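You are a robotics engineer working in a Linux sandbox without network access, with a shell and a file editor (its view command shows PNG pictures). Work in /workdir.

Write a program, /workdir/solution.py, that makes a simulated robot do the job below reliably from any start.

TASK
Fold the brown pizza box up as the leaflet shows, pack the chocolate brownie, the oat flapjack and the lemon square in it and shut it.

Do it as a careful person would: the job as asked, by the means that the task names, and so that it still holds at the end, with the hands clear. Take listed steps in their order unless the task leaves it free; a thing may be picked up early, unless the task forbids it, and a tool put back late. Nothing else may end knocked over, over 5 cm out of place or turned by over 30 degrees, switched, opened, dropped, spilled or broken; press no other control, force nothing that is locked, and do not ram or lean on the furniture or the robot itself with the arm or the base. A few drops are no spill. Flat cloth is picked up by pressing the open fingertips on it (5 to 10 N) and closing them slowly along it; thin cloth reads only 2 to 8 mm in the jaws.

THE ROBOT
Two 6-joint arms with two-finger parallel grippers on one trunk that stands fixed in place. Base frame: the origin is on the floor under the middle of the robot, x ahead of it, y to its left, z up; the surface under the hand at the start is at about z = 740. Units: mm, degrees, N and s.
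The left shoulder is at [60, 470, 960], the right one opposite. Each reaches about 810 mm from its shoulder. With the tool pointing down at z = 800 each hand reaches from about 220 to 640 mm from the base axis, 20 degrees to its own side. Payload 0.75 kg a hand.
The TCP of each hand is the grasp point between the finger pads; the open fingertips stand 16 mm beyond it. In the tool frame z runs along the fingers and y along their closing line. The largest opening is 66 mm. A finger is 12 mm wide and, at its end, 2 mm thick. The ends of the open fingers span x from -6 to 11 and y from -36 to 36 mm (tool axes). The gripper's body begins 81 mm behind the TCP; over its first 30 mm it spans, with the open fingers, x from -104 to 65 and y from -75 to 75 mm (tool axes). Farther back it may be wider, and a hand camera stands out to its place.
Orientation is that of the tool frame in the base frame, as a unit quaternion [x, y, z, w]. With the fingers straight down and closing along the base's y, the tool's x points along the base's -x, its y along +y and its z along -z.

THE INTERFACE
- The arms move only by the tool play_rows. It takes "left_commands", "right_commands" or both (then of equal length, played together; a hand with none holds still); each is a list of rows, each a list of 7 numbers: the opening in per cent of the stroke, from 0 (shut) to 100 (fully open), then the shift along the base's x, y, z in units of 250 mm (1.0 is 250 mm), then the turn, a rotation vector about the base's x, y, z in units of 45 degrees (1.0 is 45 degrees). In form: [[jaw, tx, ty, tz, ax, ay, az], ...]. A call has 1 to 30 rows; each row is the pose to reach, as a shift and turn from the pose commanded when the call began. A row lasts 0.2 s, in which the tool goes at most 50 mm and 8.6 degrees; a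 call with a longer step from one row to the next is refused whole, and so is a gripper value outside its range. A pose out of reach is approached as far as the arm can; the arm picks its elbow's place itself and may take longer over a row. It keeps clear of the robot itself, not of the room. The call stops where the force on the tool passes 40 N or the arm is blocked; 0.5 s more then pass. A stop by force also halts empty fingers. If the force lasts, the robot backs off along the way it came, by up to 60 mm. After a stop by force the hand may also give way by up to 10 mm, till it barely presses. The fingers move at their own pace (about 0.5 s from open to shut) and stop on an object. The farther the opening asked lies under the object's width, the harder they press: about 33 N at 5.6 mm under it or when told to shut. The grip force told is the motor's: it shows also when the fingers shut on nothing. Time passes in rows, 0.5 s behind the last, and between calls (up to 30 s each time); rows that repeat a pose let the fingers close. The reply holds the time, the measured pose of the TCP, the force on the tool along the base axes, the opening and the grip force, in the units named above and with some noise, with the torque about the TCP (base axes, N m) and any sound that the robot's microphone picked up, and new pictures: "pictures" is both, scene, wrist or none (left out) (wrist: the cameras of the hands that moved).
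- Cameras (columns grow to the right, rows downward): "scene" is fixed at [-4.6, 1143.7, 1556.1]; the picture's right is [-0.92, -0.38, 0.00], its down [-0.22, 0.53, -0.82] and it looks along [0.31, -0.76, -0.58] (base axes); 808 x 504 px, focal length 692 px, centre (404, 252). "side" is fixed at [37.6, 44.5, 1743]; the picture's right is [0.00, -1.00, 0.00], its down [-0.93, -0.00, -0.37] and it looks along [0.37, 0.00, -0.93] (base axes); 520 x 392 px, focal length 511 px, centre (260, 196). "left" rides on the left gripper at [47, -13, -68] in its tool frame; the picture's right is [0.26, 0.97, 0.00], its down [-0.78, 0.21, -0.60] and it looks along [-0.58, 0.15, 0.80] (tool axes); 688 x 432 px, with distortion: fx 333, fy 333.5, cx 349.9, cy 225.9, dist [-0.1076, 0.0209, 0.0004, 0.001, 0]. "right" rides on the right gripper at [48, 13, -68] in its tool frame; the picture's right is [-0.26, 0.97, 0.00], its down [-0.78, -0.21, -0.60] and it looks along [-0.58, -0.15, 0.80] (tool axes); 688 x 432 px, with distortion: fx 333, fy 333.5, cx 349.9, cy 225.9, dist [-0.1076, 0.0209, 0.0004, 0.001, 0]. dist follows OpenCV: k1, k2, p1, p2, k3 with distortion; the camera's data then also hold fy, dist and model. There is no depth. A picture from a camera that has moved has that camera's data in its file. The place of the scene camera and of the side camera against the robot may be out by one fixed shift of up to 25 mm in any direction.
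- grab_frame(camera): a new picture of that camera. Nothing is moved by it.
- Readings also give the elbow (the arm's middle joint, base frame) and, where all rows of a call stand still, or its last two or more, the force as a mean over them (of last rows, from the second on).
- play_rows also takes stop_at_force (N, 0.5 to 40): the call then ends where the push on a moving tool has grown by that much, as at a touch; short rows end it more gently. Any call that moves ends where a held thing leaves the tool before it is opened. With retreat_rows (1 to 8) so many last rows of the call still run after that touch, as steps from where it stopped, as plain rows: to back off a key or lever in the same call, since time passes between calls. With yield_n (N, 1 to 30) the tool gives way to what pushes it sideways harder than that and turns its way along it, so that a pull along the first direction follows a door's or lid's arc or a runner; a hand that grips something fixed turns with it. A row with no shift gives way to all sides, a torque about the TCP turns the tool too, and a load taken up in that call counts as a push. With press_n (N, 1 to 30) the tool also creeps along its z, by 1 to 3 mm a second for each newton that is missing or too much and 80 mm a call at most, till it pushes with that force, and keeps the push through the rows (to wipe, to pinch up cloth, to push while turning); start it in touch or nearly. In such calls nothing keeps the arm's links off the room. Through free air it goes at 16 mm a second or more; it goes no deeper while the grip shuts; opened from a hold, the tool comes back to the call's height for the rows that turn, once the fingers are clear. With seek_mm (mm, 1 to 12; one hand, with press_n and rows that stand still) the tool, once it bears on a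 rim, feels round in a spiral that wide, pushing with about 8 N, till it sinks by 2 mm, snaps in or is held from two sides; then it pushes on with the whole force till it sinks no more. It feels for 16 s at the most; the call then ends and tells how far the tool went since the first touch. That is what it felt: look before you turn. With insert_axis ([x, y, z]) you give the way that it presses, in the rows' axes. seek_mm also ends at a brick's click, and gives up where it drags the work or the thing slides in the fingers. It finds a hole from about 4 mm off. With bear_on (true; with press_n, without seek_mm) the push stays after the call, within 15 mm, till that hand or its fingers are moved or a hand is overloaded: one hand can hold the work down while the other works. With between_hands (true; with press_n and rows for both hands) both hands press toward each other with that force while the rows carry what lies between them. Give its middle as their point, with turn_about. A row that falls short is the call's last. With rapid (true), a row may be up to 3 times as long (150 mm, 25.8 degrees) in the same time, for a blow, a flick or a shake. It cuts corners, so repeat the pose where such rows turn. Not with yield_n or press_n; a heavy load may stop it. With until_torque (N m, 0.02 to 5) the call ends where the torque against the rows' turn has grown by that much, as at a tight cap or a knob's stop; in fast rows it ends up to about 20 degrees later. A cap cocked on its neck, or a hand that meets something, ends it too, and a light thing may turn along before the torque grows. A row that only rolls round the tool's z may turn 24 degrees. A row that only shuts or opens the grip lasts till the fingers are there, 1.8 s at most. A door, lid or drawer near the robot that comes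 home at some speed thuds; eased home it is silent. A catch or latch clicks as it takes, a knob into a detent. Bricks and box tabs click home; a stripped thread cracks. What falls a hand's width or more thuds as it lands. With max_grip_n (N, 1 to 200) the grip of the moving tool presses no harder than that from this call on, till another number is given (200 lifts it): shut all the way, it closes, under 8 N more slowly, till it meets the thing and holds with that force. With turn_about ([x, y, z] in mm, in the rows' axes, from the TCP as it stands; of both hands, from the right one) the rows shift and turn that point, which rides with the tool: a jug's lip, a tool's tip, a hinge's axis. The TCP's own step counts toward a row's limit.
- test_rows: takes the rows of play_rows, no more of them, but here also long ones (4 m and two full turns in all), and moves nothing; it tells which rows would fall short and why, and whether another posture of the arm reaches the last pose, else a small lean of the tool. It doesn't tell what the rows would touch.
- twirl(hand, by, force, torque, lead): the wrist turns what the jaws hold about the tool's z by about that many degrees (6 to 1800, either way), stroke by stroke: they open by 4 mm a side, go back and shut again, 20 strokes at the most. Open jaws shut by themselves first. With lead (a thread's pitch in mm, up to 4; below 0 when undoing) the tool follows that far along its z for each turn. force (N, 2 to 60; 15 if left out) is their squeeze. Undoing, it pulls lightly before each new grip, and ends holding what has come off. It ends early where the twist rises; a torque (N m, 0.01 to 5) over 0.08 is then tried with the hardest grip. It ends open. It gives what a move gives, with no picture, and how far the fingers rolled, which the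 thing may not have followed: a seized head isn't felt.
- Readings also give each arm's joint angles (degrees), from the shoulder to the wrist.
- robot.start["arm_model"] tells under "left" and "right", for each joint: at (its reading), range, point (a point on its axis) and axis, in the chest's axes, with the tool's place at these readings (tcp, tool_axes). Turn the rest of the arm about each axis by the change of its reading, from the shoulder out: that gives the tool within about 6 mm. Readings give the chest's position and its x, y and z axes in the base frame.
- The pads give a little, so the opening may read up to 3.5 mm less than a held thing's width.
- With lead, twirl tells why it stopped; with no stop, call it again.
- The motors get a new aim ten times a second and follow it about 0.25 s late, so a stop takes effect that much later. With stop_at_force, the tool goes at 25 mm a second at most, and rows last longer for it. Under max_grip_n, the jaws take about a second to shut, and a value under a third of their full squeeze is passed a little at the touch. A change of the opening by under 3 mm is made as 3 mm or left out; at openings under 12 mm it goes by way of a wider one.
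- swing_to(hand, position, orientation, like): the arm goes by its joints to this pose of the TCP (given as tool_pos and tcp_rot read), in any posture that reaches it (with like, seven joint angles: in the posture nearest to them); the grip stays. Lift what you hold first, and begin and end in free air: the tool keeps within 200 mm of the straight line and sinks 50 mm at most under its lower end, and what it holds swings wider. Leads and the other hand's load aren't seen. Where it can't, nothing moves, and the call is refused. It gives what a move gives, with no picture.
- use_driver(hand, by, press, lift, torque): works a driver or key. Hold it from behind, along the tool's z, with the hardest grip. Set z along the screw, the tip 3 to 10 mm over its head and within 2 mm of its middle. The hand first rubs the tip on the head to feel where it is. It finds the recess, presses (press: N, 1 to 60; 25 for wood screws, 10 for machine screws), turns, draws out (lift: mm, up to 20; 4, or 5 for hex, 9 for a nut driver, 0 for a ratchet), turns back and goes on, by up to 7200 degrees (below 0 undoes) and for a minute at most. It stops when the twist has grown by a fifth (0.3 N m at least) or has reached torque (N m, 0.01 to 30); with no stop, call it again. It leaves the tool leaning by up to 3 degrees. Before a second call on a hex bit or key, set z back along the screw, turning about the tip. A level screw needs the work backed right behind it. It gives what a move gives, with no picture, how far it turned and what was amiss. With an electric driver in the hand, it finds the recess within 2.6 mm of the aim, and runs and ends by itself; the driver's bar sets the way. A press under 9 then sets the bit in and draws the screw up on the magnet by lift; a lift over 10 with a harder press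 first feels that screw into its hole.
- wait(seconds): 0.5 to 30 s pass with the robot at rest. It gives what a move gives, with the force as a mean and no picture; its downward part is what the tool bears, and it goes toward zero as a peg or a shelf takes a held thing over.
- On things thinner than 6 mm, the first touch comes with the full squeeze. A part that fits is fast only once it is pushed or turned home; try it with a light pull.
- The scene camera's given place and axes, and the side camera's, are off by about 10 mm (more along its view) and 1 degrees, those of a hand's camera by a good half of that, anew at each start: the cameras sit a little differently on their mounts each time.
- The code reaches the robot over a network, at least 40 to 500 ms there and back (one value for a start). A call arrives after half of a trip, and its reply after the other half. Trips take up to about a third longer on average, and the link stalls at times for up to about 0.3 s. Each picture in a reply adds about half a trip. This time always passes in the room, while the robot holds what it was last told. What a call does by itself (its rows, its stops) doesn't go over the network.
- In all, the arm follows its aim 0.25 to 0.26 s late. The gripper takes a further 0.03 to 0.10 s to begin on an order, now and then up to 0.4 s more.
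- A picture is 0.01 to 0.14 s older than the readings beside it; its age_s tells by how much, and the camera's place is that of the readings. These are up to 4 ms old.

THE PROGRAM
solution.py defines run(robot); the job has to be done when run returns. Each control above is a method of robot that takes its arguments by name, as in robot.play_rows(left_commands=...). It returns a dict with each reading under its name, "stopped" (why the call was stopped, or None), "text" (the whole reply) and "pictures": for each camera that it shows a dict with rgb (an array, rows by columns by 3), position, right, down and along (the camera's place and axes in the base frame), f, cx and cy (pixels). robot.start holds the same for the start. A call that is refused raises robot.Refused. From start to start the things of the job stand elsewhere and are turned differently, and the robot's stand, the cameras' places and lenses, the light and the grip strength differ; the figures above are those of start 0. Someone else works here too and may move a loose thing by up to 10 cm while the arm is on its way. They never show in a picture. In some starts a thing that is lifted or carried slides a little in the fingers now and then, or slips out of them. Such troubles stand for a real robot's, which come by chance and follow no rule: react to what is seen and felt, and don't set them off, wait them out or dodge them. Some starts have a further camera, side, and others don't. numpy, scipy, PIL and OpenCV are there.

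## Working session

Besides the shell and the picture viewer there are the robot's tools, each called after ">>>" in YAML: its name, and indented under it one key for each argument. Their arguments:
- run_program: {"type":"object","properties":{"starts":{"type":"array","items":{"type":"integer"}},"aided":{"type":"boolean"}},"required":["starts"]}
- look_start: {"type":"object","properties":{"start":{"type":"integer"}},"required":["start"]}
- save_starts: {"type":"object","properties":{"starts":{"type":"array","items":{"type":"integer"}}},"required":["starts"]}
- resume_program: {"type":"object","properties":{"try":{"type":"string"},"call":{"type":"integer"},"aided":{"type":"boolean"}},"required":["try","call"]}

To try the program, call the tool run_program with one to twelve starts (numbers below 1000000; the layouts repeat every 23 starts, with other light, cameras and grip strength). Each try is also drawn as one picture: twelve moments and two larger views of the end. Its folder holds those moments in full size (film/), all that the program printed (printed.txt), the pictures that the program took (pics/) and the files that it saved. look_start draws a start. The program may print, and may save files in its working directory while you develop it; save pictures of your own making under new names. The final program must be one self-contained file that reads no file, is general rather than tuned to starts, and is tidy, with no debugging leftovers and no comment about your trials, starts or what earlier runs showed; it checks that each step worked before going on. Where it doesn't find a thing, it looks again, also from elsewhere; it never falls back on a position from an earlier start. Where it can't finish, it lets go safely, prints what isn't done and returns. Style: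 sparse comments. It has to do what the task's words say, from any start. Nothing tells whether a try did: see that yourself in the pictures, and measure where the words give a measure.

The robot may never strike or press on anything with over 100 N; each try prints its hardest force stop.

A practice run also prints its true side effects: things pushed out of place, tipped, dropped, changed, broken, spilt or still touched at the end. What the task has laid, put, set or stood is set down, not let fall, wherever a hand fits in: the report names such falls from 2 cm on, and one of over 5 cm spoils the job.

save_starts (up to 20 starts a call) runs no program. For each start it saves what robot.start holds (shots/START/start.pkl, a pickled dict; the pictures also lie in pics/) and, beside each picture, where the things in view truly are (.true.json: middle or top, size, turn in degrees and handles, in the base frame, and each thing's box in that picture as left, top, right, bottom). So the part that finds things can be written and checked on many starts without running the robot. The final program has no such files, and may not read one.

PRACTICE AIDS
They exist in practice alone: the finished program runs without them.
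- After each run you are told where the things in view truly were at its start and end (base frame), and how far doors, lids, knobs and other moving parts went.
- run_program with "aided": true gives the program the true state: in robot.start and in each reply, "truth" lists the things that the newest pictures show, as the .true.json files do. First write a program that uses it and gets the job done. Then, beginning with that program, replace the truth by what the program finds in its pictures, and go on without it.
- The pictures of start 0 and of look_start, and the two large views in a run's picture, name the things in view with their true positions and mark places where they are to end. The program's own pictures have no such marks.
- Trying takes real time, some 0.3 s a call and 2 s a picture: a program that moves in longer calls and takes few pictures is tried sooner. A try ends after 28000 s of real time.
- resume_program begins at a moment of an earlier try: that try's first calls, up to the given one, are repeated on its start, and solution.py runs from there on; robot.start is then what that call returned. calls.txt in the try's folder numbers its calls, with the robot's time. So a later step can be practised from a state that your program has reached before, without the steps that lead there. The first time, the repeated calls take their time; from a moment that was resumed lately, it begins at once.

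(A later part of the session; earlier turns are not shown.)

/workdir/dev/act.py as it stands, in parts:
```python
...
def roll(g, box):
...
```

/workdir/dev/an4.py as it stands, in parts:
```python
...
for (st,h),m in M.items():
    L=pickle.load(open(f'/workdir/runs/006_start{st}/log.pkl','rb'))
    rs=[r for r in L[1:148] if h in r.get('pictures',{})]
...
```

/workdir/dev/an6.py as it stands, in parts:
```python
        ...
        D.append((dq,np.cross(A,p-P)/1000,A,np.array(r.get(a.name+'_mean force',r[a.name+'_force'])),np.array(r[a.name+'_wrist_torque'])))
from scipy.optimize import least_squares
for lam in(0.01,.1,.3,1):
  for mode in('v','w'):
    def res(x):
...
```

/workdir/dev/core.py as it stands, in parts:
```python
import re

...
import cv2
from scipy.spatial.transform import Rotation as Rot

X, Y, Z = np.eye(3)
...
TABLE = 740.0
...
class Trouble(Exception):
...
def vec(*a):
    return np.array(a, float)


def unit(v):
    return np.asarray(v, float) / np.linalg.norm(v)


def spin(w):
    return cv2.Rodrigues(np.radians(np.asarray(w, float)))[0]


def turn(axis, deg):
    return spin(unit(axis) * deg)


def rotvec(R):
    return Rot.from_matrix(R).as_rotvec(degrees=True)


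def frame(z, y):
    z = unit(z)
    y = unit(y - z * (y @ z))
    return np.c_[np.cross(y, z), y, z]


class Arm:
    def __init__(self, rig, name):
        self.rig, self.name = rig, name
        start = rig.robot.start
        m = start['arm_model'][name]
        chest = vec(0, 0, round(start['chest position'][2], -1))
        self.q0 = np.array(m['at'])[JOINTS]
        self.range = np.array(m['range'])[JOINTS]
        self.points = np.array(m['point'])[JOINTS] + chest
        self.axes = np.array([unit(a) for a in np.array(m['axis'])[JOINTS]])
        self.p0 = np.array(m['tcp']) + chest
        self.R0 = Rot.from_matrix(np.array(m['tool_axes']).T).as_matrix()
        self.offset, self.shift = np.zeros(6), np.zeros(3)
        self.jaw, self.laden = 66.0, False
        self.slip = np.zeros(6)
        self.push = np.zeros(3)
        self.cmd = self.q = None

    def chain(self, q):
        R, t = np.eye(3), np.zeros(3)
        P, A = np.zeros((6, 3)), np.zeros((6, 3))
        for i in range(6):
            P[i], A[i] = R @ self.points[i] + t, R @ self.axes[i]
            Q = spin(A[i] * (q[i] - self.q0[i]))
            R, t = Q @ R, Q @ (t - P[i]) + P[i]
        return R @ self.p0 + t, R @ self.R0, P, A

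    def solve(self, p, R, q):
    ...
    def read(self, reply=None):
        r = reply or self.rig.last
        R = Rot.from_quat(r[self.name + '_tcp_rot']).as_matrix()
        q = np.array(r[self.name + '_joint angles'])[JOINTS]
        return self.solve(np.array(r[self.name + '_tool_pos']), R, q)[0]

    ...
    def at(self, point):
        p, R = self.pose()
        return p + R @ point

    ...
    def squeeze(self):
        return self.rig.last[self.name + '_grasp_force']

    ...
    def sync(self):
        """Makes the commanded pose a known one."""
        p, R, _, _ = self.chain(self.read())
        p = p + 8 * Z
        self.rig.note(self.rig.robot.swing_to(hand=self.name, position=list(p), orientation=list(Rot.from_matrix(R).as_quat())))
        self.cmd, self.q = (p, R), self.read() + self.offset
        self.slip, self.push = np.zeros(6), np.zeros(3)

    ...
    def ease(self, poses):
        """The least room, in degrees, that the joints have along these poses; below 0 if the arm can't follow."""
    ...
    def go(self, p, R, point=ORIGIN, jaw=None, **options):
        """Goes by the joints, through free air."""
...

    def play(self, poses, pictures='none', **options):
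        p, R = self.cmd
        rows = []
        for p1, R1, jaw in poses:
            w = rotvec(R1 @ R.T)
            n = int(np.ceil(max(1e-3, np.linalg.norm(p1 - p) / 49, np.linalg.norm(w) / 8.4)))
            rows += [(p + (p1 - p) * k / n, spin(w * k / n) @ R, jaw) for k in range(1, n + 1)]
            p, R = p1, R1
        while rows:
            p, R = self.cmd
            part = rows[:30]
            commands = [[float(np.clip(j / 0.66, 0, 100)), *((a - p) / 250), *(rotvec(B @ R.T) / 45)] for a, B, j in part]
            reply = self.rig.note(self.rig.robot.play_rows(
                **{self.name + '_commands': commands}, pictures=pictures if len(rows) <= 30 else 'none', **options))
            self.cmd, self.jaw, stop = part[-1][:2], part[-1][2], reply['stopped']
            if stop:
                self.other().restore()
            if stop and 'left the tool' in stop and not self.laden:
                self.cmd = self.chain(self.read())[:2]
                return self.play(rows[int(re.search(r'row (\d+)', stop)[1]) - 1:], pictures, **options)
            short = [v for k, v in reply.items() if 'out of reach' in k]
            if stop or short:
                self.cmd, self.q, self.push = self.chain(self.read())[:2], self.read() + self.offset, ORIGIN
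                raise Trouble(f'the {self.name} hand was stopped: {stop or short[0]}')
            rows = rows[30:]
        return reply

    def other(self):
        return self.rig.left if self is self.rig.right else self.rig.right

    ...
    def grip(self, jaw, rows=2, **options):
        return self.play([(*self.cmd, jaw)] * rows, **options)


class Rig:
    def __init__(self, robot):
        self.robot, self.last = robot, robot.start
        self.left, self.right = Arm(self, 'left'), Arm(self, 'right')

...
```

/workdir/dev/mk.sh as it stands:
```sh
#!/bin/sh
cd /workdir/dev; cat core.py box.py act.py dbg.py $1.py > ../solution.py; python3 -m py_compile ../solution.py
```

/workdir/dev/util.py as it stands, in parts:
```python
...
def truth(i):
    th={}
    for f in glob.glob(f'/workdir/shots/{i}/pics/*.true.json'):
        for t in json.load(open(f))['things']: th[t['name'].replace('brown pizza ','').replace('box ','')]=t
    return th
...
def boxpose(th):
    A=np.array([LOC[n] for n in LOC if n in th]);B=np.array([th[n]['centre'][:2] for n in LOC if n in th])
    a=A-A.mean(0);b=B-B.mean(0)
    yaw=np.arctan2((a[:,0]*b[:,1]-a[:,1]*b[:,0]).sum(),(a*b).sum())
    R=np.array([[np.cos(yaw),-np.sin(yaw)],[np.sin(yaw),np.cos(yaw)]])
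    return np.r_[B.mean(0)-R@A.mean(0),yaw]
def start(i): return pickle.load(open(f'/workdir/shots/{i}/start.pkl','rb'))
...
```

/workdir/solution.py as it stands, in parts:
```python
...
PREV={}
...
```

View /workdir/tmp/m.png

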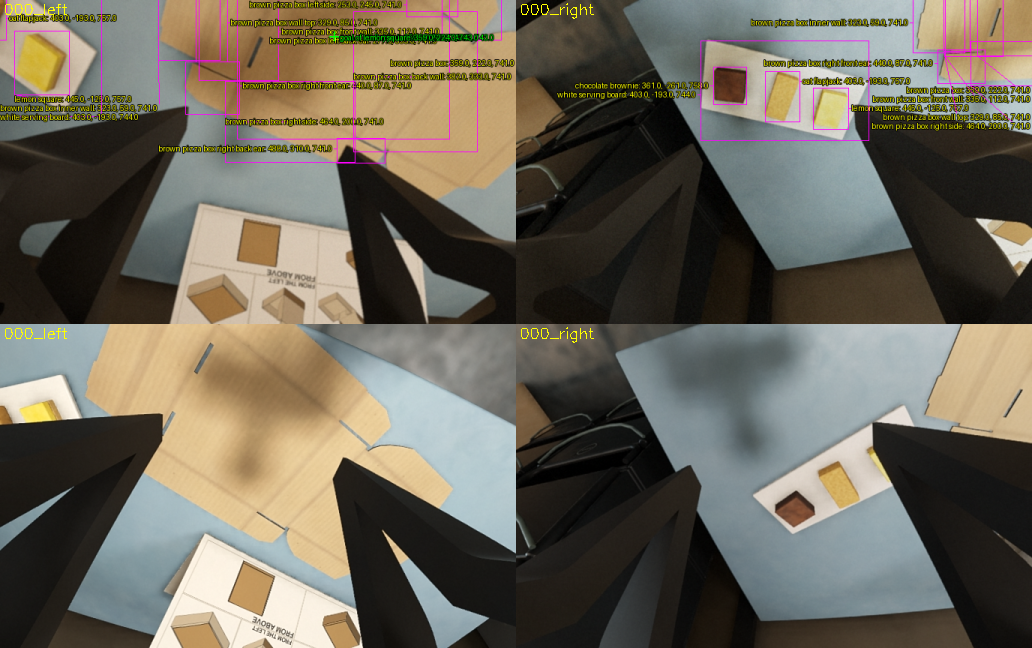

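```bash
cd /workdir; mkdir -p src; cp dev/core.py src/core.py; cat > src/box.py <<'E'


CARD = 3.0


def blank():
    """Each panel's parent, a point of its crease, its outward direction and its outline, all as the blank lies flat."""
    def both(half):
        return half + [(-x, y) for x, y in half[::-1]]

    parts = {
        'base': (None, (0, 0), (0, 0), both([(84, -89), (84, 89)])),
        'front': ('base', (0, -89), (0, -1), both([(84.3, -137), (84.3, -89)])),
        'top': ('front', (0, -137), (0, -1), both([(81, -144), (81, -137)])),
        'inner': ('top', (0, -144), (0, -1), both([(78, -190.8), (81, -144)])),
        'back': ('base', (0, 89), (0, 1), both([(84, 89), (84, 137)])),
        'lid': ('back', (0, 137), (0, 1), both([(80, 137), (80, 305)])),
        'flap': ('lid', (0, 305), (0, 1), both([(74.3, 305), (63, 344)])),
    }
    for name, s in (('left', -1), ('right', 1)):
        for part, parent, hinge, out, line in (
                (' side', 'base', (84, 0), (1, 0), [(84, -85.7), (132, -85.7), (132, 85.7), (84, 85.7)]),
                (' tab', 'inner', (46, -190.8), (0, -1), [(30, -193.7), (62, -193.7), (62, -190.8), (30, -190.8)]),
                (' front ear', name + ' side', (108, -85.7), (0, -1), [(87, -145.5), (120, -145.5), (130, -127.5), (130, -85.7), (87, -85.7)]),
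                (' back ear', name + ' side', (108, 85.7), (0, 1), [(87, 85.7), (130, 85.7), (130, 119.5), (120.3, 140), (87, 140)]),
                (' wing', 'lid', (80, 221), (1, 0), [(80, 141), (93, 147.4), (106.2, 160.8), (114.2, 175), (119.2, 185.5), (119.2, 282), (80, 297)])):
            parts[name + part] = parent, (s * hinge[0], hinge[1]), (s * out[0], out[1]), [(s * x, y) for x, y in line[::s]]
    return {name: Panel(*part) for name, part in parts.items()}


class Panel:
    def __init__(self, parent, hinge, out, outline):
        self.parent, self.hinge, self.out = parent, vec(*hinge, CARD / 2), vec(*out, 0)
        a = np.array([(*p, 0) for p in outline], float)
        b = np.roll(a, -1, 0)
        sides = np.array([unit(n) for n in np.cross(b - a, Z)])
        self.corners = np.r_[a, a + CARD * Z]
        self.normals, self.levels = np.r_[sides, [Z, -Z]], np.r_[(sides * a).sum(1), CARD, 0]
        # Points along the edges, each with the normals of the cut side and of the face that meet there.
        rim = [(p + t * (q - p) + CARD * Z * (face > 0), n, face * Z) for p, q, n in zip(a, b, sides) for face in (1, -1)
               for count in [int(np.linalg.norm(q - p) / 5)] for t in (np.arange(count) + 0.5) / max(count, 1)]
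        self.rim, self.cut, self.face = np.transpose(rim, (1, 0, 2))


PANELS = blank()


class Box:
    def __init__(self, x, y, yaw, angle=None):
        self.x, self.y, self.yaw = x, y, yaw
        self.angle = dict(angle or dict.fromkeys(PANELS, 0.0))

    @property
    def R(self):
        return turn(Z, self.yaw)

    def __call__(self, *p):
        return vec(self.x, self.y, TABLE) + self.R @ vec(*p)

    def local(self, p):
        return (p - self(0, 0, 0)) @ self.R

    def bent(self, angles):
        return Box(self.x, self.y, self.yaw, {**self.angle, **angles})

    def moved(self, x, y, yaw):
        return Box(x, y, yaw, self.angle)

    def frames(self):
        out = {'base': (self.R, self(0, 0, 0))}
        for name, panel in PANELS.items():
            if panel.parent:
                R, t = out[panel.parent]
                Q = turn(np.cross(panel.out, Z), self.angle[name])
                out[name] = R @ Q, t + R @ (panel.hinge - Q @ panel.hinge)
        return out

    def on(self, name, p):
        """Where a point of a panel is, given as the blank lies flat."""
        R, t = self.frames()[name]
        return R @ p + t

    def corners(self):
        return [PANELS[name].corners @ R.T + t for name, (R, t) in self.frames().items()]

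    def cast(self, eye, points):
        """How far along the rays from the eye to the points each panel is met; 1 is at the point."""
        depths = []
        for name, (R, t) in self.frames().items():
            panel = PANELS[name]
            slope = (points - eye) @ R @ panel.normals.T
            reach = (panel.levels - panel.normals @ ((eye - t) @ R)) / np.where(abs(slope) < 1e-9, 1e-9, slope)
            enter, leave = np.where(slope <= -1e-9, reach, 0).max(1), np.where(slope > -1e-9, reach, 9).min(1)
            depths.append(np.where(enter < leave, enter, np.inf))
        return np.array(depths)

    def contour(self, eye):
        """The edges that show from the eye: points, outward normals, panel numbers, and whether no card is behind."""
        found = []
        for i, (name, (R, t)) in enumerate(self.frames().items()):
            panel = PANELS[name]
            ray = panel.rim - (eye - t) @ R
            a, b = (ray * panel.cut).sum(1)[:, None], (ray * panel.face).sum(1)[:, None]
            normal = (abs(b) * panel.cut + abs(a) * panel.face) / np.hypot(a, b)
            found.append(np.c_[panel.rim @ R.T + t, normal @ R.T, np.full(len(ray), i)][a[:, 0] * b[:, 0] < 0])
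        found = np.concatenate(found)
        P, N, which = found[:, :3], found[:, 3:6], found[:, 6].astype(int)
        far = np.linalg.norm(P - eye, axis=1)
        own, near, wide = (self.cast(eye, P + d * N) for d in (-0.3, 1.0, 4.0))
        behind = (np.minimum(near, wide).min(0) - 1) * far
        keep = (own.argmin(0) == which) & (behind > 7)
        return P[keep], N[keep], which[keep], np.isinf(behind[keep])


def carried(name):
    """The numbers of the panels that turn with this one."""
    names = [name]
    for other, panel in PANELS.items():
        if panel.parent in names:
            names.append(other)
    return [list(PANELS).index(n) for n in names]
E
cat > src/see.py <<'E'


FINGERS = [[(0, 120), (232, 102), (235, 165), (112, 432), (0, 432)], [(455, 160), (688, 242), (688, 432), (462, 432), (430, 205)]]
BROWN = 0.17


def camera_pose(picture):
    return np.array(picture['position'], float), Rot.from_matrix(np.c_[picture['right'], picture['down'], picture['along']]).as_matrix()


class View:
    """A picture, and where its camera stood; hand names the gripper whose open fingers are in it."""

    def __init__(self, picture, p, R, hand=None):
        self.p, self.R = p, R
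        self.focal, self.centre = vec(picture['f'], picture.get('fy', picture['f'])), vec(picture['cx'], picture['cy'])
        self.dist = picture.get('dist', (0,) * 5)
        self.rgb = cv2.GaussianBlur(picture['rgb'].astype(np.float32), (0, 0), 0.8)
        red, green, blue = cv2.split(self.rgb + 10)
        self.tint, self.warmth, self.light = np.log(red / blue), red - blue, np.log(green)
        self.open = np.ones(red.shape, np.float32)
        for finger in FINGERS if hand else ():
            cv2.fillPoly(self.open, [np.int32([(u if hand == 'left' else 695 - u, v) for u, v in finger])], 0)
        dark = cv2.morphologyEx(np.uint8(self.rgb.max(2) < 0.36 * np.percentile(self.rgb.max(2), 95)), cv2.MORPH_OPEN, np.ones((5, 5)))
        self.clear = self.open * (1 - cv2.dilate(dark, np.ones((7, 7))))

    def project(self, P):
        Q = (P - self.p) @ self.R
        x, y = (Q[..., i] / np.maximum(Q[..., 2], 1) for i in (0, 1))
        k1, k2, p1, p2, k3 = self.dist
        r = x * x + y * y
        g = 1 + r * (k1 + r * (k2 + r * k3))
        uv = np.stack([x * g + 2 * p1 * x * y + p2 * (r + 2 * x * x), y * g + p1 * (r + 2 * y * y) + 2 * p2 * x * y], -1)
        return np.where((r > 3)[..., None], -9, uv * self.focal + self.centre - 0.5).astype(np.float32)

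    def sample(self, P, *layers):
        """The layers' values at a two-dimensional array of points; 0 outside the picture."""
        uv = self.project(P)
        return [cv2.remap(layer, uv, None, cv2.INTER_LINEAR) for layer in layers]

    def edges(self, box, reach):
        """Looks across the box's expected edges for the real ones, up to reach mm away."""
        P, N, which, free = box.contour(self.p)
        uv = self.project(np.array([P, P + N]))
        pixel = 1 / np.clip(np.linalg.norm(uv[1] - uv[0], axis=1), 0.05, 20)
        step = np.maximum(0.7 * pixel, reach / 15)
        offset = step[:, None] * np.arange(-19, 20)
        warmth, tint, light, clear, opened = self.sample(
            P[:, None] + offset[..., None] * N[:, None], self.warmth, self.tint, self.light, self.clear, self.open)

        def drop(a):
            return a[:, 1:-5] + a[:, 2:-4] - a[:, 4:-2] - a[:, 5:-1]

        outline = drop(warmth) / 60 * (tint[:, :-6] > BROWN) * (tint[:, :-6] - tint[:, 6:] > 0.12) * (np.minimum(clear[:, :-6], clear[:, 6:]) > 0.99)
        inner = abs(drop(light)) / 0.25 * (np.minimum(tint[:, :-6], tint[:, 6:]) > BROWN) * (np.minimum(opened[:, :-6], opened[:, 6:]) > 0.99)
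        strength = np.where(free[:, None], outline, inner)
        best = (strength * (abs(offset[:, 3:-3]) < (reach + 0.7 * pixel)[:, None]))[:, 1:-1].argmax(1) + 1
        rows = np.arange(len(P))
        a, b, c = (strength[rows, best + i] for i in (-1, 0, 1))
        miss = offset[rows, best + 3] + step * np.clip(0.5 * (a - c) / np.minimum(a - 2 * b + c, -1e-6), -0.5, 0.5)
        shown = np.where(free, clear[:, 15:24].min(1), opened[:, 15:24].min(1)) > 0.99
        found = (b > 0.5) & (b >= np.maximum(a, c)) & (abs(miss) < reach + pixel)
        return Edges(P, N, which, free, miss, np.hypot(0.6 * pixel, 0.3), shown, found)


Edges = namedtuple('Edges', 'points normals which free miss noise shown found')


def fit(box, views, creases=(), reaches=(16, 10, 6, 4, 2.5, 2), firm=(0.6, 0.12), slack=(20, 10)):
    """Moves the box, the named creases and, as far as firm lets them, the cameras onto the edges in the views.

    Returns the box, the share of its outline that was met, and the information matrix of the unknowns.
    """
    box, count = box.bent({}), 3 + len(creases)
    spread = np.r_[slack[0], slack[0], slack[1], [15] * len(creases), np.tile(np.repeat(firm, 3), len(views))]
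    total = np.zeros(len(spread))
    for reach in reaches:
        frames, rows, misses, noises, shown = box.frames(), [], [], [], 0
        for i, view in enumerate(views):
            e = view.edges(box, reach)
            use = e.found & (e.free | (reach < 3))
            P, N = e.points[use], e.normals[use]
            J = np.zeros((len(P), len(spread)))
            J[:, :2], J[:, 2] = N[:, :2], np.radians(np.cross(P - box(0, 0, 0), N)[:, 2])
            for k, name in enumerate(creases):
                (R, t), panel = frames[name], PANELS[name]
                J[:, 3 + k] = np.radians(np.cross(P - R @ panel.hinge - t, N) @ R @ np.cross(panel.out, Z)) * np.isin(e.which[use], carried(name))
            J[:, count + 6 * i:count + 6 * i + 6] = -np.c_[N, np.radians(np.cross(P - view.p, N))]
            rows.append(J)
            misses.append(e.miss[use])
            noises.append(e.noise[use] * np.where(e.free[use], 1, 3))
            shown += (e.shown & e.free).sum()
        J, miss, noise = np.concatenate(rows), np.concatenate(misses), np.concatenate(noises)
        x = np.zeros(len(spread))
        for scale in reach / np.arange(1.5, 7):
            width = np.hypot(noise, scale)
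            weight = 0.2 / width ** 2 / (1 + ((miss - J @ x) / width) ** 2) ** 2
            H = J.T @ (J * weight[:, None]) + np.diag(spread ** -2.0)
            x = np.linalg.solve(H, J.T @ (weight * miss) - total / spread ** 2)
        total += x
        box.x, box.y, box.yaw = vec(box.x, box.y, box.yaw) + x[:3]
        for name, change in zip(creases, x[3:]):
            box.angle[name] += change
        for view, change in zip(views, x[count:].reshape(-1, 6)):
            view.p, view.R = view.p + change[:3], spin(change[3:]) @ view.R
    met = sum((e.found & e.free & (abs(e.miss) < 3 * e.noise)).sum() for e in (view.edges(box, 3) for view in views))
    return box, met / max(shown, 30), H


class Grid:
    """Square cells on a level plane."""

    def __init__(self, centre, half, cell, z=TABLE):
        self.cell, self.low = cell, np.array(centre[:2]) - half
        x, y = (self.low[i] + cell * np.arange(int(2 * np.broadcast_to(half, 2)[i] / cell) + 1) for i in (0, 1))
        self.points = np.dstack([*np.meshgrid(x, y), np.full((len(y), len(x)), z)])

    def cover(self, shapes, eye=None):
        """The cells that convex bodies hide from the eye, or from straight above."""
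        mask = np.zeros(self.points.shape[:2], np.uint8)
        for P in shapes:
            if eye is not None:
                P = eye + (P - eye) * ((eye[2] - self.points[0, 0, 2]) / np.maximum(eye[2] - P[:, 2:], 20))
            cv2.fillConvexPoly(mask, cv2.convexHull(np.int32(8 * (P[:, :2] - self.low) / self.cell)), 1, shift=3)
        return mask


def search(box, views, span, turns):
    """The place, within span mm and so many degrees, at which the box's outline covers the most card."""
    grid, inner = Grid(box(0, 70, 0), 400 + span, 4), Grid(box(0, 70, 0), 400, 4)
    cards = []
    for view in views:
        tint, clear = view.sample(grid.points, view.tint, view.clear)
        cards.append(np.clip((tint - BROWN) * 10, -1, 1) * clear)
    ranked = []
    for yaw in box.yaw + np.arange(-turns, turns + 1, 3):
        shapes = box.moved(box.x, box.y, yaw).corners()
        score = sum(cv2.matchTemplate(card, np.float32(inner.cover(shapes, view.p)), cv2.TM_CCORR) for card, view in zip(cards, views))
        _, most, _, (i, j) = cv2.minMaxLoc(score)
        ranked.append((most, box.x + 4 * i - span, box.y + 4 * j - span, yaw))
    return box.moved(*max(ranked)[1:])
E
sed -i 's/^import re$/import re\nfrom collections import namedtuple/' src/core.py
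cat > tmp/lib.py <<'E'
import sys,pickle,time,glob,os; sys.path.insert(0,'/workdir/dev')
for f in('core','box','see','act','job'):
    if os.path.exists(f'/workdir/src/{f}.py'): exec(compile(open(f'/workdir/src/{f}.py').read(),f,'exec'))
import util
np.set_printoptions(suppress=True,precision=2,linewidth=200)
def draw(view,box,reach=3):
    im=np.ascontiguousarray(view.rgb[...,::-1].astype(np.uint8)); e=view.edges(box,reach)
    for (u,v),f,s,fr in zip(view.project(e.points),e.found,e.shown,e.free):
        cv2.circle(im,(int(u*8),int(v*8)),10,(0,255,0) if f and fr else (255,255,0) if f else (0,0,255) if s else (255,0,255),-1,cv2.LINE_AA,3)
    return im
def sheet(ims,cols=3,w=430,out='/workdir/tmp/m.png'):
    ims=[cv2.resize(i,(w,int(w*.63)),interpolation=cv2.INTER_AREA) for i in ims]; ims+=[ims[0]*0]*(-len(ims)%cols)
    cv2.imwrite(out,np.vstack([np.hstack(ims[i:i+cols]) for i in range(0,len(ims),cols)]))
E
cat > tmp/t1.py <<'E'
exec(open('/workdir/tmp/lib.py').read())
for i in range(40):
    s=util.start(i); x,y,a=util.boxpose(util.truth(i)); t0=time.time()
    V=[View(c,*camera_pose(c),k if k in('left','right') else None) for k,c in s['pictures'].items()]
    b=search(Box(430,190,0),V,240,60); t1=time.time()
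    v=V[list(s['pictures']).index('scene')]; b1=search(b,[v],60,6); p0=v.p.copy(); b2,met,H=fit(b1,[v],firm=(15,1.5),slack=(20,3))
    print(i,vec(b.x-x,b.y-y,b.yaw-np.degrees(a)).round(),vec(b2.x-x,b2.y-y,b2.yaw-np.degrees(a)).round(),round(met,2),round(t1-t0,2),round(time.time()-t1,2),end=' | ' if i%2==0 else '\n')
E
python3 tmp/t1.py
```

```text
0 [ -5. -20.   0.] [ -2. -24.   0.] 1.01 0.71 0.12 | 1 [ 5. -6. -1.] [ 3. -9. -0.] 0.99 0.68 0.12
2 [16.  9.  1.] [14. 15.  0.] 1.0 0.72 0.15 | 3 [ 12. -15.   0.] [  9. -14.   0.] 1.01 0.67 0.12
4 [-9. 16.  0.] [-16.   0.   1.] 0.99 0.65 0.13 | 5 [16. -1. -1.] [27. -4.  0.] 1.02 0.63 0.13
6 [  3. -10.   1.] [ 4. -4. -1.] 1.01 0.64 0.11 | 7 [ 12. -14.  -1.] [ 11. -14.  -0.] 1.0 0.76 0.11
8 [-11. -24.   0.] [-16. -19.  -1.] 1.02 0.66 0.12 | 9 [ 2. -4. -2.] [  4. -16.  -0.] 1.0 0.69 0.12
10 [-16. -23.  -2.] [ -3. -49.  -1.] 1.01 0.71 0.11 | 11 [ 3. 20.  1.] [3. 2. 1.] 1.0 0.74 0.11
12 [  1. -23.  -1.] [  8. -25.  -0.] 1.0 0.68 0.13 | 13 [-24.  10.  -2.] [-23.   7.  -0.] 0.97 0.62 0.11
14 [-7. 13.  0.] [-9. 16. -0.] 1.01 0.66 0.11 | 15 [-6.  2.  0.] [-15.  15.   1.] 0.82 0.64 0.12
16 [33.  9.  1.] [36. 17.  1.] 1.02 0.72 0.13 | 17 [13. -6. -0.] [23.  3. -1.] 1.01 0.63 0.17
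18 [ 9. -9.  2.] [ -8. -13.  -1.] 0.98 0.65 0.13 | 19 [ 9. 10.  0.] [22. 18.  1.] 1.02 0.67 0.12
20 [ -1. -10.  -2.] [22.  3.  1.] 1.01 0.64 0.12 | 21 [ 5. 12. -0.] [10. 17.  1.] 1.0 0.75 0.13
22 [ 10. -10.  -3.] [ 19. -11.  -1.] 0.77 0.69 0.14 | 23 [-9. 28.  0.] [-22.  18.   1.] 1.01 0.66 0.13
24 [  1. -14.  -1.] [28. -6.  0.] 1.0 0.63 0.12 | 25 [ 4. -3.  1.] [ -1. -25.  -0.] 1.0 0.71 0.12
26 [  4. -11.   0.] [-17. -38.  -0.] 1.0 0.74 0.14 | 27 [2. 8. 0.] [ 4.  5. -0.] 1.0 0.69 0.15
28 [28. -1. -1.] [ 19. -15.  -0.] 1.03 0.72 0.12 | 29 [23. -1. -2.] [23.  0. -0.] 1.01 0.67 0.12
30 [ 8. 18. -1.] [10. 28.  0.] 1.0 0.68 0.15 | 31 [17. 12.  0.] [18.  9. -1.] 0.94 0.78 0.13
32 [ 10. -16.   1.] [ 11. -11.   0.] 1.0 0.67 0.12 | 33 [24.  1. -2.] [26. -2.  1.] 1.02 0.68 0.12
34 [ 3. -8.  1.] [7. 1. 0.] 0.49 0.66 0.12 | 35 [21.  9.  2.] [ 9. 16. -0.] 1.01 0.65 0.15
36 [-12.   6.   1.] [-0. 13.  1.] 1.02 0.8 0.12 | 37 [-15.   1.   0.] [-17.   0.  -0.] 0.98 0.67 0.12
38 [-6.  6.  0.] [ 3.  8. -0.] 1.03 0.68 0.11 | 39 [-19.  -3.   1.] [-22.   0.   0.] 1.02 0.64 0.11
```

```bash
cd /workdir; python3 - <<'E'
s=open('src/core.py').read()
s=s.replace("from scipy.spatial.transform import Rotation as Rot\n","from scipy.optimize import least_squares\nfrom scipy.spatial.transform import Rotation as Rot\n")
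s=s.replace('''        self.offset, self.shift = np.zeros(6), np.zeros(3)
''','''        R = Rot.from_quat(start[name + '_tcp_rot']).as_matrix()
        eye, axes = camera_pose(start['pictures'][name])
        self.mount = (eye - start[name + '_tool_pos']) @ R, R.T @ axes
        self.error = np.zeros(15)
''')
s=s.replace('''    def chain(self, q):''','''    @property
    def offset(self):
        return self.error[:6]

    @property
    def shift(self):
        return self.error[6:9]

    def camera(self, q, error):
        """The camera's true pose, given the errors of the joints, of the shoulder's place and of the camera's mount."""
        p, R, _, _ = self.chain(q + error[:6])
        return p + error[6:9] + R @ (self.mount[0] + error[9:12]), R @ spin(error[12:]) @ self.mount[1]

    def chain(self, q):''')
open('src/core.py','w').write(s)
s=open('src/see.py').read()
s+='''

ERRORS = vec(1, 1, 1, 3, 3, 3, 6, 4, 1.5, 4, 4, 4, 0.6, 0.6, 0.6)


def sight(box, view):
    """Where a camera of unknown error stood against the flat blank, and how well that is known; None if it can't tell."""
    seen = search(box, [view], 120, 15)
    seen, met, H = fit(seen, [view], reaches=(25, 16, 10, 6, 4, 2.5, 2), firm=(10, 4), slack=(1e-3, 1e-3))
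    if met > 0.7:
        spread = np.linalg.inv(H[3:, 3:]) + np.diag([0.4] * 3 + [0.07] * 3) ** 2
        return seen.local(view.p), seen.R.T @ view.R, np.linalg.cholesky(np.linalg.inv(spread)).T


def calibrate(box, sights):
    """Finds the blank's place and the arms' errors that explain the sights; tells which share of them agrees."""
    arms = list(sights)

    def misses(x):
        placed, out = box.moved(*x[:3]), []
        for arm, error in zip(arms, x[3:].reshape(-1, 15)):
            for q, p, R, weight in sights[arm]:
                eye, axes = arm.camera(q, error)
                out.append(weight @ np.r_[placed(*p) - eye, rotvec(placed.R @ R @ axes.T)])
        return np.array(out)

    x = np.r_[box.x, box.y, box.yaw, np.concatenate([arm.error for arm in arms])]
    trust = np.ones((sum(map(len, sights.values())), 1))
    for _ in range(4):
        x = least_squares(lambda x: np.r_[(misses(x) * trust).ravel(), x[3:] / np.tile(ERRORS, len(arms))], x, max_nfev=4).x
        size = np.linalg.norm(misses(x), axis=1, keepdims=True)
        trust = 1 / np.sqrt(1 + (size / max(4, np.median(size))) ** 4)
    for arm, error in zip(arms, x[3:].reshape(-1, 15)):
        arm.error = error
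    return box.moved(*x[:3]), np.mean(size < 7)
'''
open('src/see.py','w').write(s)
E
cat > tmp/t2.py <<'E'
exec(open('/workdir/tmp/lib.py').read())
class Fake: pass
for st in (17,13,15):
    L=pickle.load(open(f'/workdir/runs/006_start{st}/log.pkl','rb')); rb=Fake(); rb.start=L[0]; g=Rig(rb)
    x,y,a=util.boxpose(util.truth(st)); a=np.degrees(a)
    V=[View(c,*camera_pose(c),k if k in('left','right') else None) for k,c in L[0]['pictures'].items()]
    b=search(Box(430,190,0),V,240,60); S={g.left:[],g.right:[]}; t0=time.time(); keep=[]
    for r in L[1:148]:
        for h,c in r.get('pictures',{}).items():
            if h not in('left','right'): continue
            arm=getattr(g,h); q=arm.read(r); v=View(c,*arm.camera(q,arm.error),h); s=sight(b,v)
            if s: S[arm].append((q,*s)); keep.append((arm,q,c))
            else: print('fail',h,end=' ')
    t1=time.time()
    for sub in (1,2,3):
        for arm in S: arm.error=np.zeros(15)
        t1=time.time(); b2,share=calibrate(b,{k:v[::sub] for k,v in S.items()})
        print(st,[len(v[::sub]) for v in S.values()],vec(b2.x-x,b2.y-y,b2.yaw-a),share,round(time.time()-t1,1))
        T=[]
        for arm in S:
            tips=np.array([b2.local(arm.chain(q+arm.offset)[0]+arm.shift) for q,*_ in S[arm]])
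            if sub==1: arm.ref=tips; print('  ',arm.error)
            else: print('   dtip',abs(tips-arm.ref).max(0),'doff',arm.offset)
        if sub==1:
            acc=[]
            for arm,q,c in keep:
                v=View(c,*arm.camera(q,arm.error),arm.name); b3,met,_=fit(b2,[v]); e=v.edges(b3,3); k=e.found&e.free
                acc.append(np.c_[e.normals[k,2],e.miss[k],e.noise[k]]); T.append(vec(b3.x-b2.x,b3.y-b2.y,b3.yaw-b2.yaw,met))
            acc=np.vstack(acc); T=np.array(T); print('   track rms',T[:,:3].std(0),'max',abs(T[:,:3]).max(0),'met',T[:,3].min())
            print('   bias',[(lo,round(float(np.median(acc[k,1])),2),round(float(np.std(acc[k,1])),2)) for lo in(-.9,-.6,-.3,0,.3,.6) for k in[(acc[:,0]>lo)&(acc[:,0]<lo+.3)] if k.any()])
E
python3 tmp/t2.py
```

```text
fail left 17 [31, 32] [-2.63 -1.05 -0.18] 1.0 5.9
   [-0.14 -0.13  0.13  1.2   0.92 -0.62  2.04  0.55  0.06  1.31  4.67 -1.4   0.27  0.18 -0.07]
   [ 0.02 -0.09  0.   -0.25  0.6  -0.79 -2.04 -0.55 -0.39 -9.18  0.04  0.76 -0.61 -0.15 -0.08]
   track rms [0.44 0.43 0.1 ] max [1.2  1.03 0.41] met 0.875
   bias [(-0.9, -1.45, 0.32), (-0.6, -0.77, 0.62), (-0.3, -0.03, 0.39), (0, 0.0, 0.42), (0.3, 0.01, 0.36), (0.6, 0.0, 0.25)]
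17 [16, 16] [-2.51  0.14 -0.01] 1.0 2.6
   dtip [0.09 0.08 0.22] doff [-0.32 -0.11  0.1   1.21  0.95 -0.62]
   dtip [0.15 0.26 0.19] doff [ 0.14 -0.05 -0.03 -0.26  0.55 -0.81]
17 [11, 11] [-2.5  -0.41 -0.05] 1.0 1.8
   dtip [0.56 0.67 0.66] doff [-0.24 -0.19  0.11  1.18  0.88 -0.63]
   dtip [0.18 0.29 0.12] doff [ 0.15  0.01 -0.05 -0.25  0.53 -0.77]
fail left fail left fail left fail left fail left fail left fail left fail left fail left fail right fail right fail right fail right fail right fail right fail right fail right fail right fail right fail right fail right fail right fail right fail right fail right 13 [23, 16] [7.69 6.07 0.61] 0.9743589743589743 3.9
   [ 0.62  0.38  0.12 -3.83 -2.69  3.   -2.63 -1.84  2.15  0.75  0.44  3.34 -0.15 -0.03 -0.13]
   [-0.68  0.01 -0.01  3.   -2.49 -4.31  2.63  1.84  1.87  5.09 -5.99 -1.9  -0.53 -0.1  -0.04]
   track rms [0.93 0.75 0.21] max [5.03 2.53 0.96] met 0.9333333333333333
   bias [(-0.9, -0.96, 0.68), (-0.6, -0.21, 0.57), (-0.3, -0.05, 0.35), (0, 0.07, 0.44), (0.3, 0.01, 0.34), (0.6, -0.01, 0.28)]
13 [12, 8] [7.82 7.9  0.69] 0.95 2.1
   dtip [0.26 0.36 0.25] doff [ 0.55  0.28  0.17 -3.81 -2.63  2.93]
   dtip [1.33 0.84 0.25] doff [-0.49  0.1  -0.26  2.88 -2.47 -4.09]
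13 [8, 6] [7.34 6.41 0.55] 1.0 1.2
   dtip [0.88 0.39 1.36] doff [ 0.6   0.52 -0.11 -3.7  -2.59  2.95]
   dtip [0.95 0.67 0.4 ] doff [-0.55 -0.12  0.07  2.94 -2.51 -4.14]
fail left fail left fail left fail left fail left fail left fail left fail left fail left fail left fail left fail right fail right fail right fail right fail right fail right fail right fail right fail right fail right fail right fail right fail right 15 [21, 19] [-0.97 -2.5  -0.72] 0.95 4.1
   [ 0.02 -0.23  0.26  1.79 -1.3  -1.28 -0.66  0.46  0.11 -2.36  5.55  9.92 -0.3   0.04 -0.04]
   [-1.1  -0.14  0.06  1.42  2.26 -3.44  0.66 -0.46 -1.16 -6.63 -5.79  7.88 -0.44  0.11 -0.06]
   track rms [0.39 0.46 0.1 ] max [1.01 1.59 0.26] met 0.9358974358974359
   bias [(-0.9, -1.37, 0.26), (-0.6, -0.26, 0.65), (-0.3, -0.07, 0.46), (0, 0.04, 0.36), (0.3, 0.01, 0.32), (0.6, -0.0, 0.26)]
15 [11, 10] [-0.45 -1.66 -0.57] 0.9523809523809523 2.2
   dtip [0.19 0.12 0.12] doff [-0.11 -0.23  0.25  1.79 -1.29 -1.29]
   dtip [0.77 0.46 0.61] doff [-1.02 -0.03 -0.03  1.34  2.14 -3.47]
15 [7, 7] [ 0.6  -0.62 -0.46] 0.9285714285714286 1.3
   dtip [0.36 0.64 1.13] doff [-0.35 -0.12  0.17  1.74 -1.23 -1.39]
   dtip [1.75 0.82 1.35] doff [-0.99  0.02  0.07  1.28  1.9  -3.55]
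```

```bash
cd /workdir; cat > tmp/t3.py <<'E'
exec(open('/workdir/tmp/lib.py').read())
class Fake: pass
ims=[]
for st in (13,15):
    L=pickle.load(open(f'/workdir/runs/006_start{st}/log.pkl','rb')); rb=Fake(); rb.start=L[0]; g=Rig(rb)
    V=[View(c,*camera_pose(c),k if k in('left','right') else None) for k,c in L[0]['pictures'].items()]
    b=search(Box(430,190,0),V,240,60); n=0
    for r in L[1:148]:
        for h,c in r.get('pictures',{}).items():
            if h not in('left','right'): continue
            arm=getattr(g,h); q=arm.read(r); v=View(c,*arm.camera(q,arm.error),h)
            seen = search(b, [v], 120, 15); s2, met, H = fit(seen, [v], reaches=(25, 16, 10, 6, 4, 2.5, 2), firm=(10, 4), slack=(1e-3, 1e-3))
            if met<=.7:
                n+=1
                if n%4==1: ims.append(draw(v,s2)); print(st,h,round(met,2),seen.x-b.x,seen.y-b.y,seen.yaw-b.yaw)
sheet(ims[:12],4,320)
E
python3 tmp/t3.py
```

```text
13 left 0.68 12 8 0
13 left 0.25 -52 -12 -12
13 left 0.67 8 -12 0
13 right 0.67 60 -24 -3
13 right 0.59 0 -84 3
13 right 0.67 20 -44 3
13 right 0.66 28 -40 3
15 left 0.54 16 56 0
15 left 0.7 16 20 -3
15 left 0.63 12 16 0
15 right 0.34 12 52 0
15 right 0.45 32 0 -6
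15 right 0.57 8 16 0
```

View /workdir/tmp/m.png

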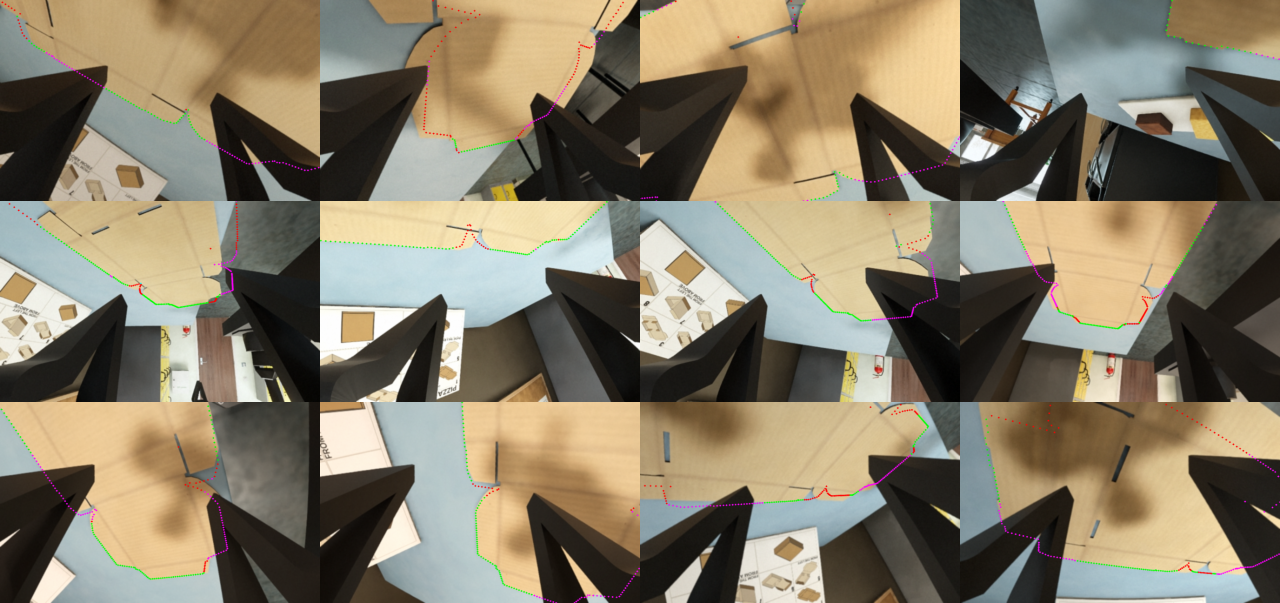

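```bash
cd /workdir; python3 - <<'E'
s=open('src/box.py').read()
s=s.replace('''            found.append(np.c_[panel.rim @ R.T + t, normal @ R.T, np.full(len(ray), i)][a[:, 0] * b[:, 0] < 0])
        found = np.concatenate(found)
        P, N, which = found[:, :3], found[:, 3:6], found[:, 6].astype(int)''','''            cut = CARD * (a < 0) * abs(a) / np.hypot(a, b)
            found.append(np.c_[panel.rim @ R.T + t, normal @ R.T, np.full(len(ray), i), cut][a[:, 0] * b[:, 0] < 0])
        found = np.concatenate(found)
        P, N, which, cut = found[:, :3], found[:, 3:6], found[:, 6].astype(int), found[:, 7]''')
s=s.replace("return P[keep], N[keep], which[keep], np.isinf(behind[keep])","return (P - 0.3 * cut[:, None] * N)[keep], N[keep], which[keep], cut[keep], np.isinf(behind[keep])")
s=s.replace("points, outward normals, panel numbers, and whether no card is behind.","points, outward normals, panels, widths of the cut side, and whether no card is behind.")
open('src/box.py','w').write(s)
s=open('src/see.py').read()
s=s.replace("P, N, which, free = box.contour(self.p)","P, N, which, cut, free = box.contour(self.p)")
s=s.replace("np.hypot(0.6 * pixel, 0.3), shown","np.hypot(0.6 * pixel, 0.3 + 0.2 * cut), shown")
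s=s.replace('''def sight(box, view):''','''def sight(box, view, rough):''').replace('''    seen = search(box, [view], 120, 15)
    seen, met, H''','''    seen = search(box, [view], 120, 12) if rough else box
    seen, met, H''').replace("if met > 0.7:","if met > 0.8:")
open('src/see.py','w').write(s)
s=open('src/core.py').read()
s=s.replace('''    def other(self):''','''    def facing(self, p, toward=0, aside=0, roll=0):
        """The tool at p, tipped toward its shoulder and aside; at no roll the camera is on the shoulder's side."""
        out = unit((p - self.points[1]) * (1, 1, 0))
        across = np.cross(Z, out)
        return spin(aside * out - toward * across) @ frame(-Z, across) @ turn(Z, roll)

    def snap(self):
        reply = self.grip(66, rows=1, pictures='wrist')
        return self.read(), reply['pictures'][self.name]

    def view(self, shot=None):
        q, picture = shot or self.snap()
        return View(picture, *self.camera(q, self.error), self.name)

    def gaze(self, target, R, height):
        """Brings the camera to where the target shows between the fingers, or as near to there as the arm gets."""
        ray = R @ self.mount[1] @ vec(0, -0.25, 1)
        ideal = target + ray * height / min(ray[2], -0.6) - R @ self.mount[0]
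        ideal[2] = max(ideal[2], TABLE + height - 90)
        home = vec(380, 0.55 * self.points[1][1], ideal[2])
        for t in np.arange(0, 1.01, 0.1):
            p = ideal + t * (home - ideal)
            if 310 < p[0] < 570 and self.ease([(p, R)]) > 0:
                self.go(p, R, jaw=66)
                return True
        return False

    def park(self):
        p = vec(340, 0.8 * self.points[1][1], TABLE + 280)
        self.go(p, self.facing(p), jaw=66)

    def other(self):''')
open('src/core.py','w').write(s)
E
cat > src/act.py <<'E'
E
cat > src/job.py <<'E'


class Job(Rig):
    def fixed_views(self):
        pictures = [self.robot.grab_frame(camera=name)['pictures'][name] for name in self.robot.start['pictures'] if name not in ('left', 'right')]
        return [View(picture, *camera_pose(picture)) for picture in pictures]

    def survey(self):
        """Finds the blank, and learns from its outline where the arms truly are."""
        for arm in self.arms:
            arm.sync()
            arm.park()
        for _ in range(3):
            fixed = self.fixed_views()
            box, shots = search(Box(430, 190, 0), fixed, 260, 90), {}
            for arm in self.arms:
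                shots[arm] = []
                for i, (toward, aside, roll) in enumerate(GLANCES):
                    target = box(0, (-110, 40, 230)[i % 3] if arm is self.left else -90, 0)
                    if arm is self.right:
                        toward, roll = toward + 10, 0.6 * roll
                    if arm.gaze(target, arm.facing(target, toward, aside, roll), (250, 300)[i % 2]):
                        shots[arm].append(arm.snap())
                arm.park()
            for rough in (True, False):
                sights = {arm: [(shot[0], *seen) for shot in shots[arm] for seen in [sight(box, arm.view(shot), rough)] if seen] for arm in shots}
                if min(map(len, sights.values())) < (3 if rough else 8):
                    break
                box, agreed = calibrate(box, sights)
            else:
                if agreed > 0.8:
                    self.box = box
                    return
        raise Trouble('the blank is not seen well enough')


GLANCES = [(0, 0, 0), (25, 0, 0), (-15, 0, 20), (0, 30, 10), (25, 25, 60), (0, 0, 85), (-15, 20, 80), (25, -10, 85),
           (0, -30, 50), (0, -30, -10), (25, -25, -60), (0, 0, -85), (-15, -20, -80), (25, 10, -85), (0, 30, -50)]
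E
python3 - <<'E'
s=open('/workdir/src/core.py').read()
s=s.replace("self.left, self.right = Arm(self, 'left'), Arm(self, 'right')","self.arms = self.left, self.right = Arm(self, 'left'), Arm(self, 'right')")
open('/workdir/src/core.py','w').write(s)
E
cat > src/dbg.py <<'E'


import pickle, time, traceback, sys
np.set_printoptions(suppress=True, precision=1, linewidth=200)
LOG = []; TRUTH = {}; PREV = {}; STATE = {}
NAMES = {'left side': 'left side', 'right side': 'right side', 'front wall': 'front', 'wall top': 'top', 'inner wall': 'inner', 'back wall': 'back', 'lid': 'lid', 'lid flap': 'flap', 'left lid wing': 'left wing', 'right lid wing': 'right wing', 'left front ear': 'left front ear', 'right front ear': 'right front ear', 'left back ear': 'left back ear', 'right back ear': 'right back ear'}
SH = {'left side': 'LS', 'right side': 'RS', 'front': 'FW', 'top': 'WT', 'inner': 'IW', 'back': 'BW', 'lid': 'LID', 'flap': 'FL', 'left wing': 'LW', 'right wing': 'RW', 'left front ear': 'LFE', 'right front ear': 'RFE', 'left back ear': 'LBE', 'right back ear': 'RBE'}
TB = Box(0, 0, 0); CALLS = [0]; VERBOSE = [1]
DETAIL = open('detail.txt', 'w')
def say(*a):
    print(CALLS[0], *a); print(CALLS[0], *a, file=DETAIL)
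def detail(*a):
    print(CALLS[0], *a, file=DETAIL)
    if VERBOSE[0] > 1: print(CALLS[0], *a)
def absorb(r):
    for x in r.get('truth') or []:
        n = x['name'].replace('brown pizza ', '').replace('box ', ''); TRUTH[n] = x
        if n in NAMES: TB.angle[NAMES[n]] = x['now']
        if n == 'box': TB.x, TB.y, TB.yaw = *x['centre'][:2], x['yaw']
def changes():
    if 'box' not in TRUTH: return ''
    s = ''; t = TRUTH['box']
    b = f" T {TB.x:.0f},{TB.y:.0f},{TB.yaw:.0f}" + (f" z{t['centre'][2]-741.5:.0f} t{t['tilt']}" if t['tilt'] or t['centre'][2] > 743 else '')
    if b != PREV.get('b'): s += b
    PREV['b'] = b
    for n in SH:
        if abs(TB.angle[n] - PREV.get(n, 0)) > .9: s += f" {SH[n]}={TB.angle[n]:.0f}"; PREV[n] = TB.angle[n]
    return s
class Spy:
    def __init__(s, robot): s.r = robot; s.start = robot.start; s.Refused = robot.Refused; absorb(robot.start); LOG.append(dict(robot.start, n=CALLS[0]))
    def __getattr__(s, name):
        def call(**k):
            who = [f.name for f in traceback.extract_stack()[:-1] if f.name not in ('play', 'follow', 'wrapped', 'run', '<module>', 'call')][-3:]
            if SPY_PICS and name == 'play_rows' and k.get('pictures') == 'none' and set(who) & SPY_PICS: k['pictures'] = 'wrist'
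            r = getattr(s.r, name)(**k); CALLS[0] += 1; absorb(r)
            LOG.append(dict({a: b for a, b in r.items() if a != 'pictures' or KEEP_PICS}, n=CALLS[0], who=who))
            line = '.'.join(who)
            j = STATE.get('job')
            if name == 'play_rows' and j:
                a = j.left if 'left_commands' in k else j.right; j.last = r; b = getattr(j, 'box', TB)
                line += f" {a.name[0]}{b.local(a.at(vec(3.5,0,16))).round().astype(int)} F{(np.array(r[a.name+'_force'])@b.R).round().astype(int)} w{a.width():.0f}/{a.squeeze():.0f}"
            detail(line + changes())
            if r.get('stopped'): say('STOP', line, r['stopped'][:110])
            for l in r.get('text', '').split('\n'):
                if re.search('heard', l): say('!!', who[-2:], l[:100])
            return r
        return call
SPY_PICS = set(); KEEP_PICS = True
def mark(j, tag):
    b = j.box
    say('==', tag, f'box {b.x:.0f},{b.y:.0f},{b.yaw:.0f}', ' '.join(f'{SH[n]}={b.angle[n]:.0f}' + (f'({TB.angle[n]:.0f})' if TRUTH and abs(TB.angle[n] - b.angle[n]) > 2.5 else '') for n in SH if abs(b.angle[n]) > .5))
    st = {k: v for k, v in vars(j).items() if k not in ('robot', 'last', 'arms', 'left', 'right', 'box')}
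    pickle.dump(dict(call=CALLS[0], box=(b.x, b.y, b.yaw, b.angle), st=st, tb=(TB.x, TB.y, TB.yaw, TB.angle), arms=[{k: v for k, v in vars(a).items() if k != 'rig'} for a in j.arms], cams=list(j.robot.start['pictures'])), open(f'state_{tag}.pkl', 'wb'))
def restore(robot, blob):
    s = pickle.loads(blob); CALLS[0] = s['call']; TB.x, TB.y, TB.yaw, TB.angle = s['tb']
    j = Job.__new__(Job); j.robot = Spy(robot); j.last = robot.start; vars(j).update(s['st']); j.box = Box(*s['box'])
    j.robot.start = dict(robot.start, pictures=dict.fromkeys(s['cams']))
    j.arms = j.left, j.right = Arm.__new__(Arm), Arm.__new__(Arm)
    for a, d in zip(j.arms, s['arms']): vars(a).update(d); a.rig = j
    return j
BLOB = None
def guard(f):
    def run(robot):
        try:
            j = STATE['job'] = restore(robot, BLOB) if BLOB else Job(Spy(robot))
            f(j)
        except Trouble as e: say('TROUBLE', e, [f.name for f in traceback.extract_tb(e.__traceback__)][2:])
        finally: pickle.dump(LOG, open('log.pkl', 'wb')); DETAIL.close()
    return run
_calibrate = calibrate
def calibrate(box, sights):
    b, a = _calibrate(box, sights); say('cal', [len(s) for s in sights.values()], round(a, 2), *[x.error[:9] for x in sights]); return b, a
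E
cat > mk.py <<'E'
import sys,pickle,py_compile,glob
# mk.py EXP [RUN STAGE]
s=''.join(open(f'/workdir/src/{f}.py').read() for f in('core','box','see','act','job'))
if sys.argv[1]!='final':
    s+=open('/workdir/src/dbg.py').read()
    if len(sys.argv)>2:
        f=glob.glob(f'/workdir/runs/{sys.argv[2]}*/**/state_{sys.argv[3]}.pkl',recursive=True)[0]; blob=open(f,'rb').read()
        import zlib,base64
        s+=f'import zlib,base64\nBLOB=zlib.decompress(base64.b64decode({base64.b64encode(zlib.compress(blob))!r}))\n'
        import pickletools; print(f,'call',[a for o,a,p in pickletools.genops(blob) if o.name.startswith('BININT')][0])
    s+=open(f'/workdir/exp/{sys.argv[1]}.py').read()
open('/workdir/solution.py','w').write(s); py_compile.compile('/workdir/solution.py',doraise=True)
E
mkdir -p exp; cat > exp/a.py <<'E'
@guard
def run(j):
    j.survey(); mark(j,'survey')
E
python3 mk.py a
```

```text
(no output)
```

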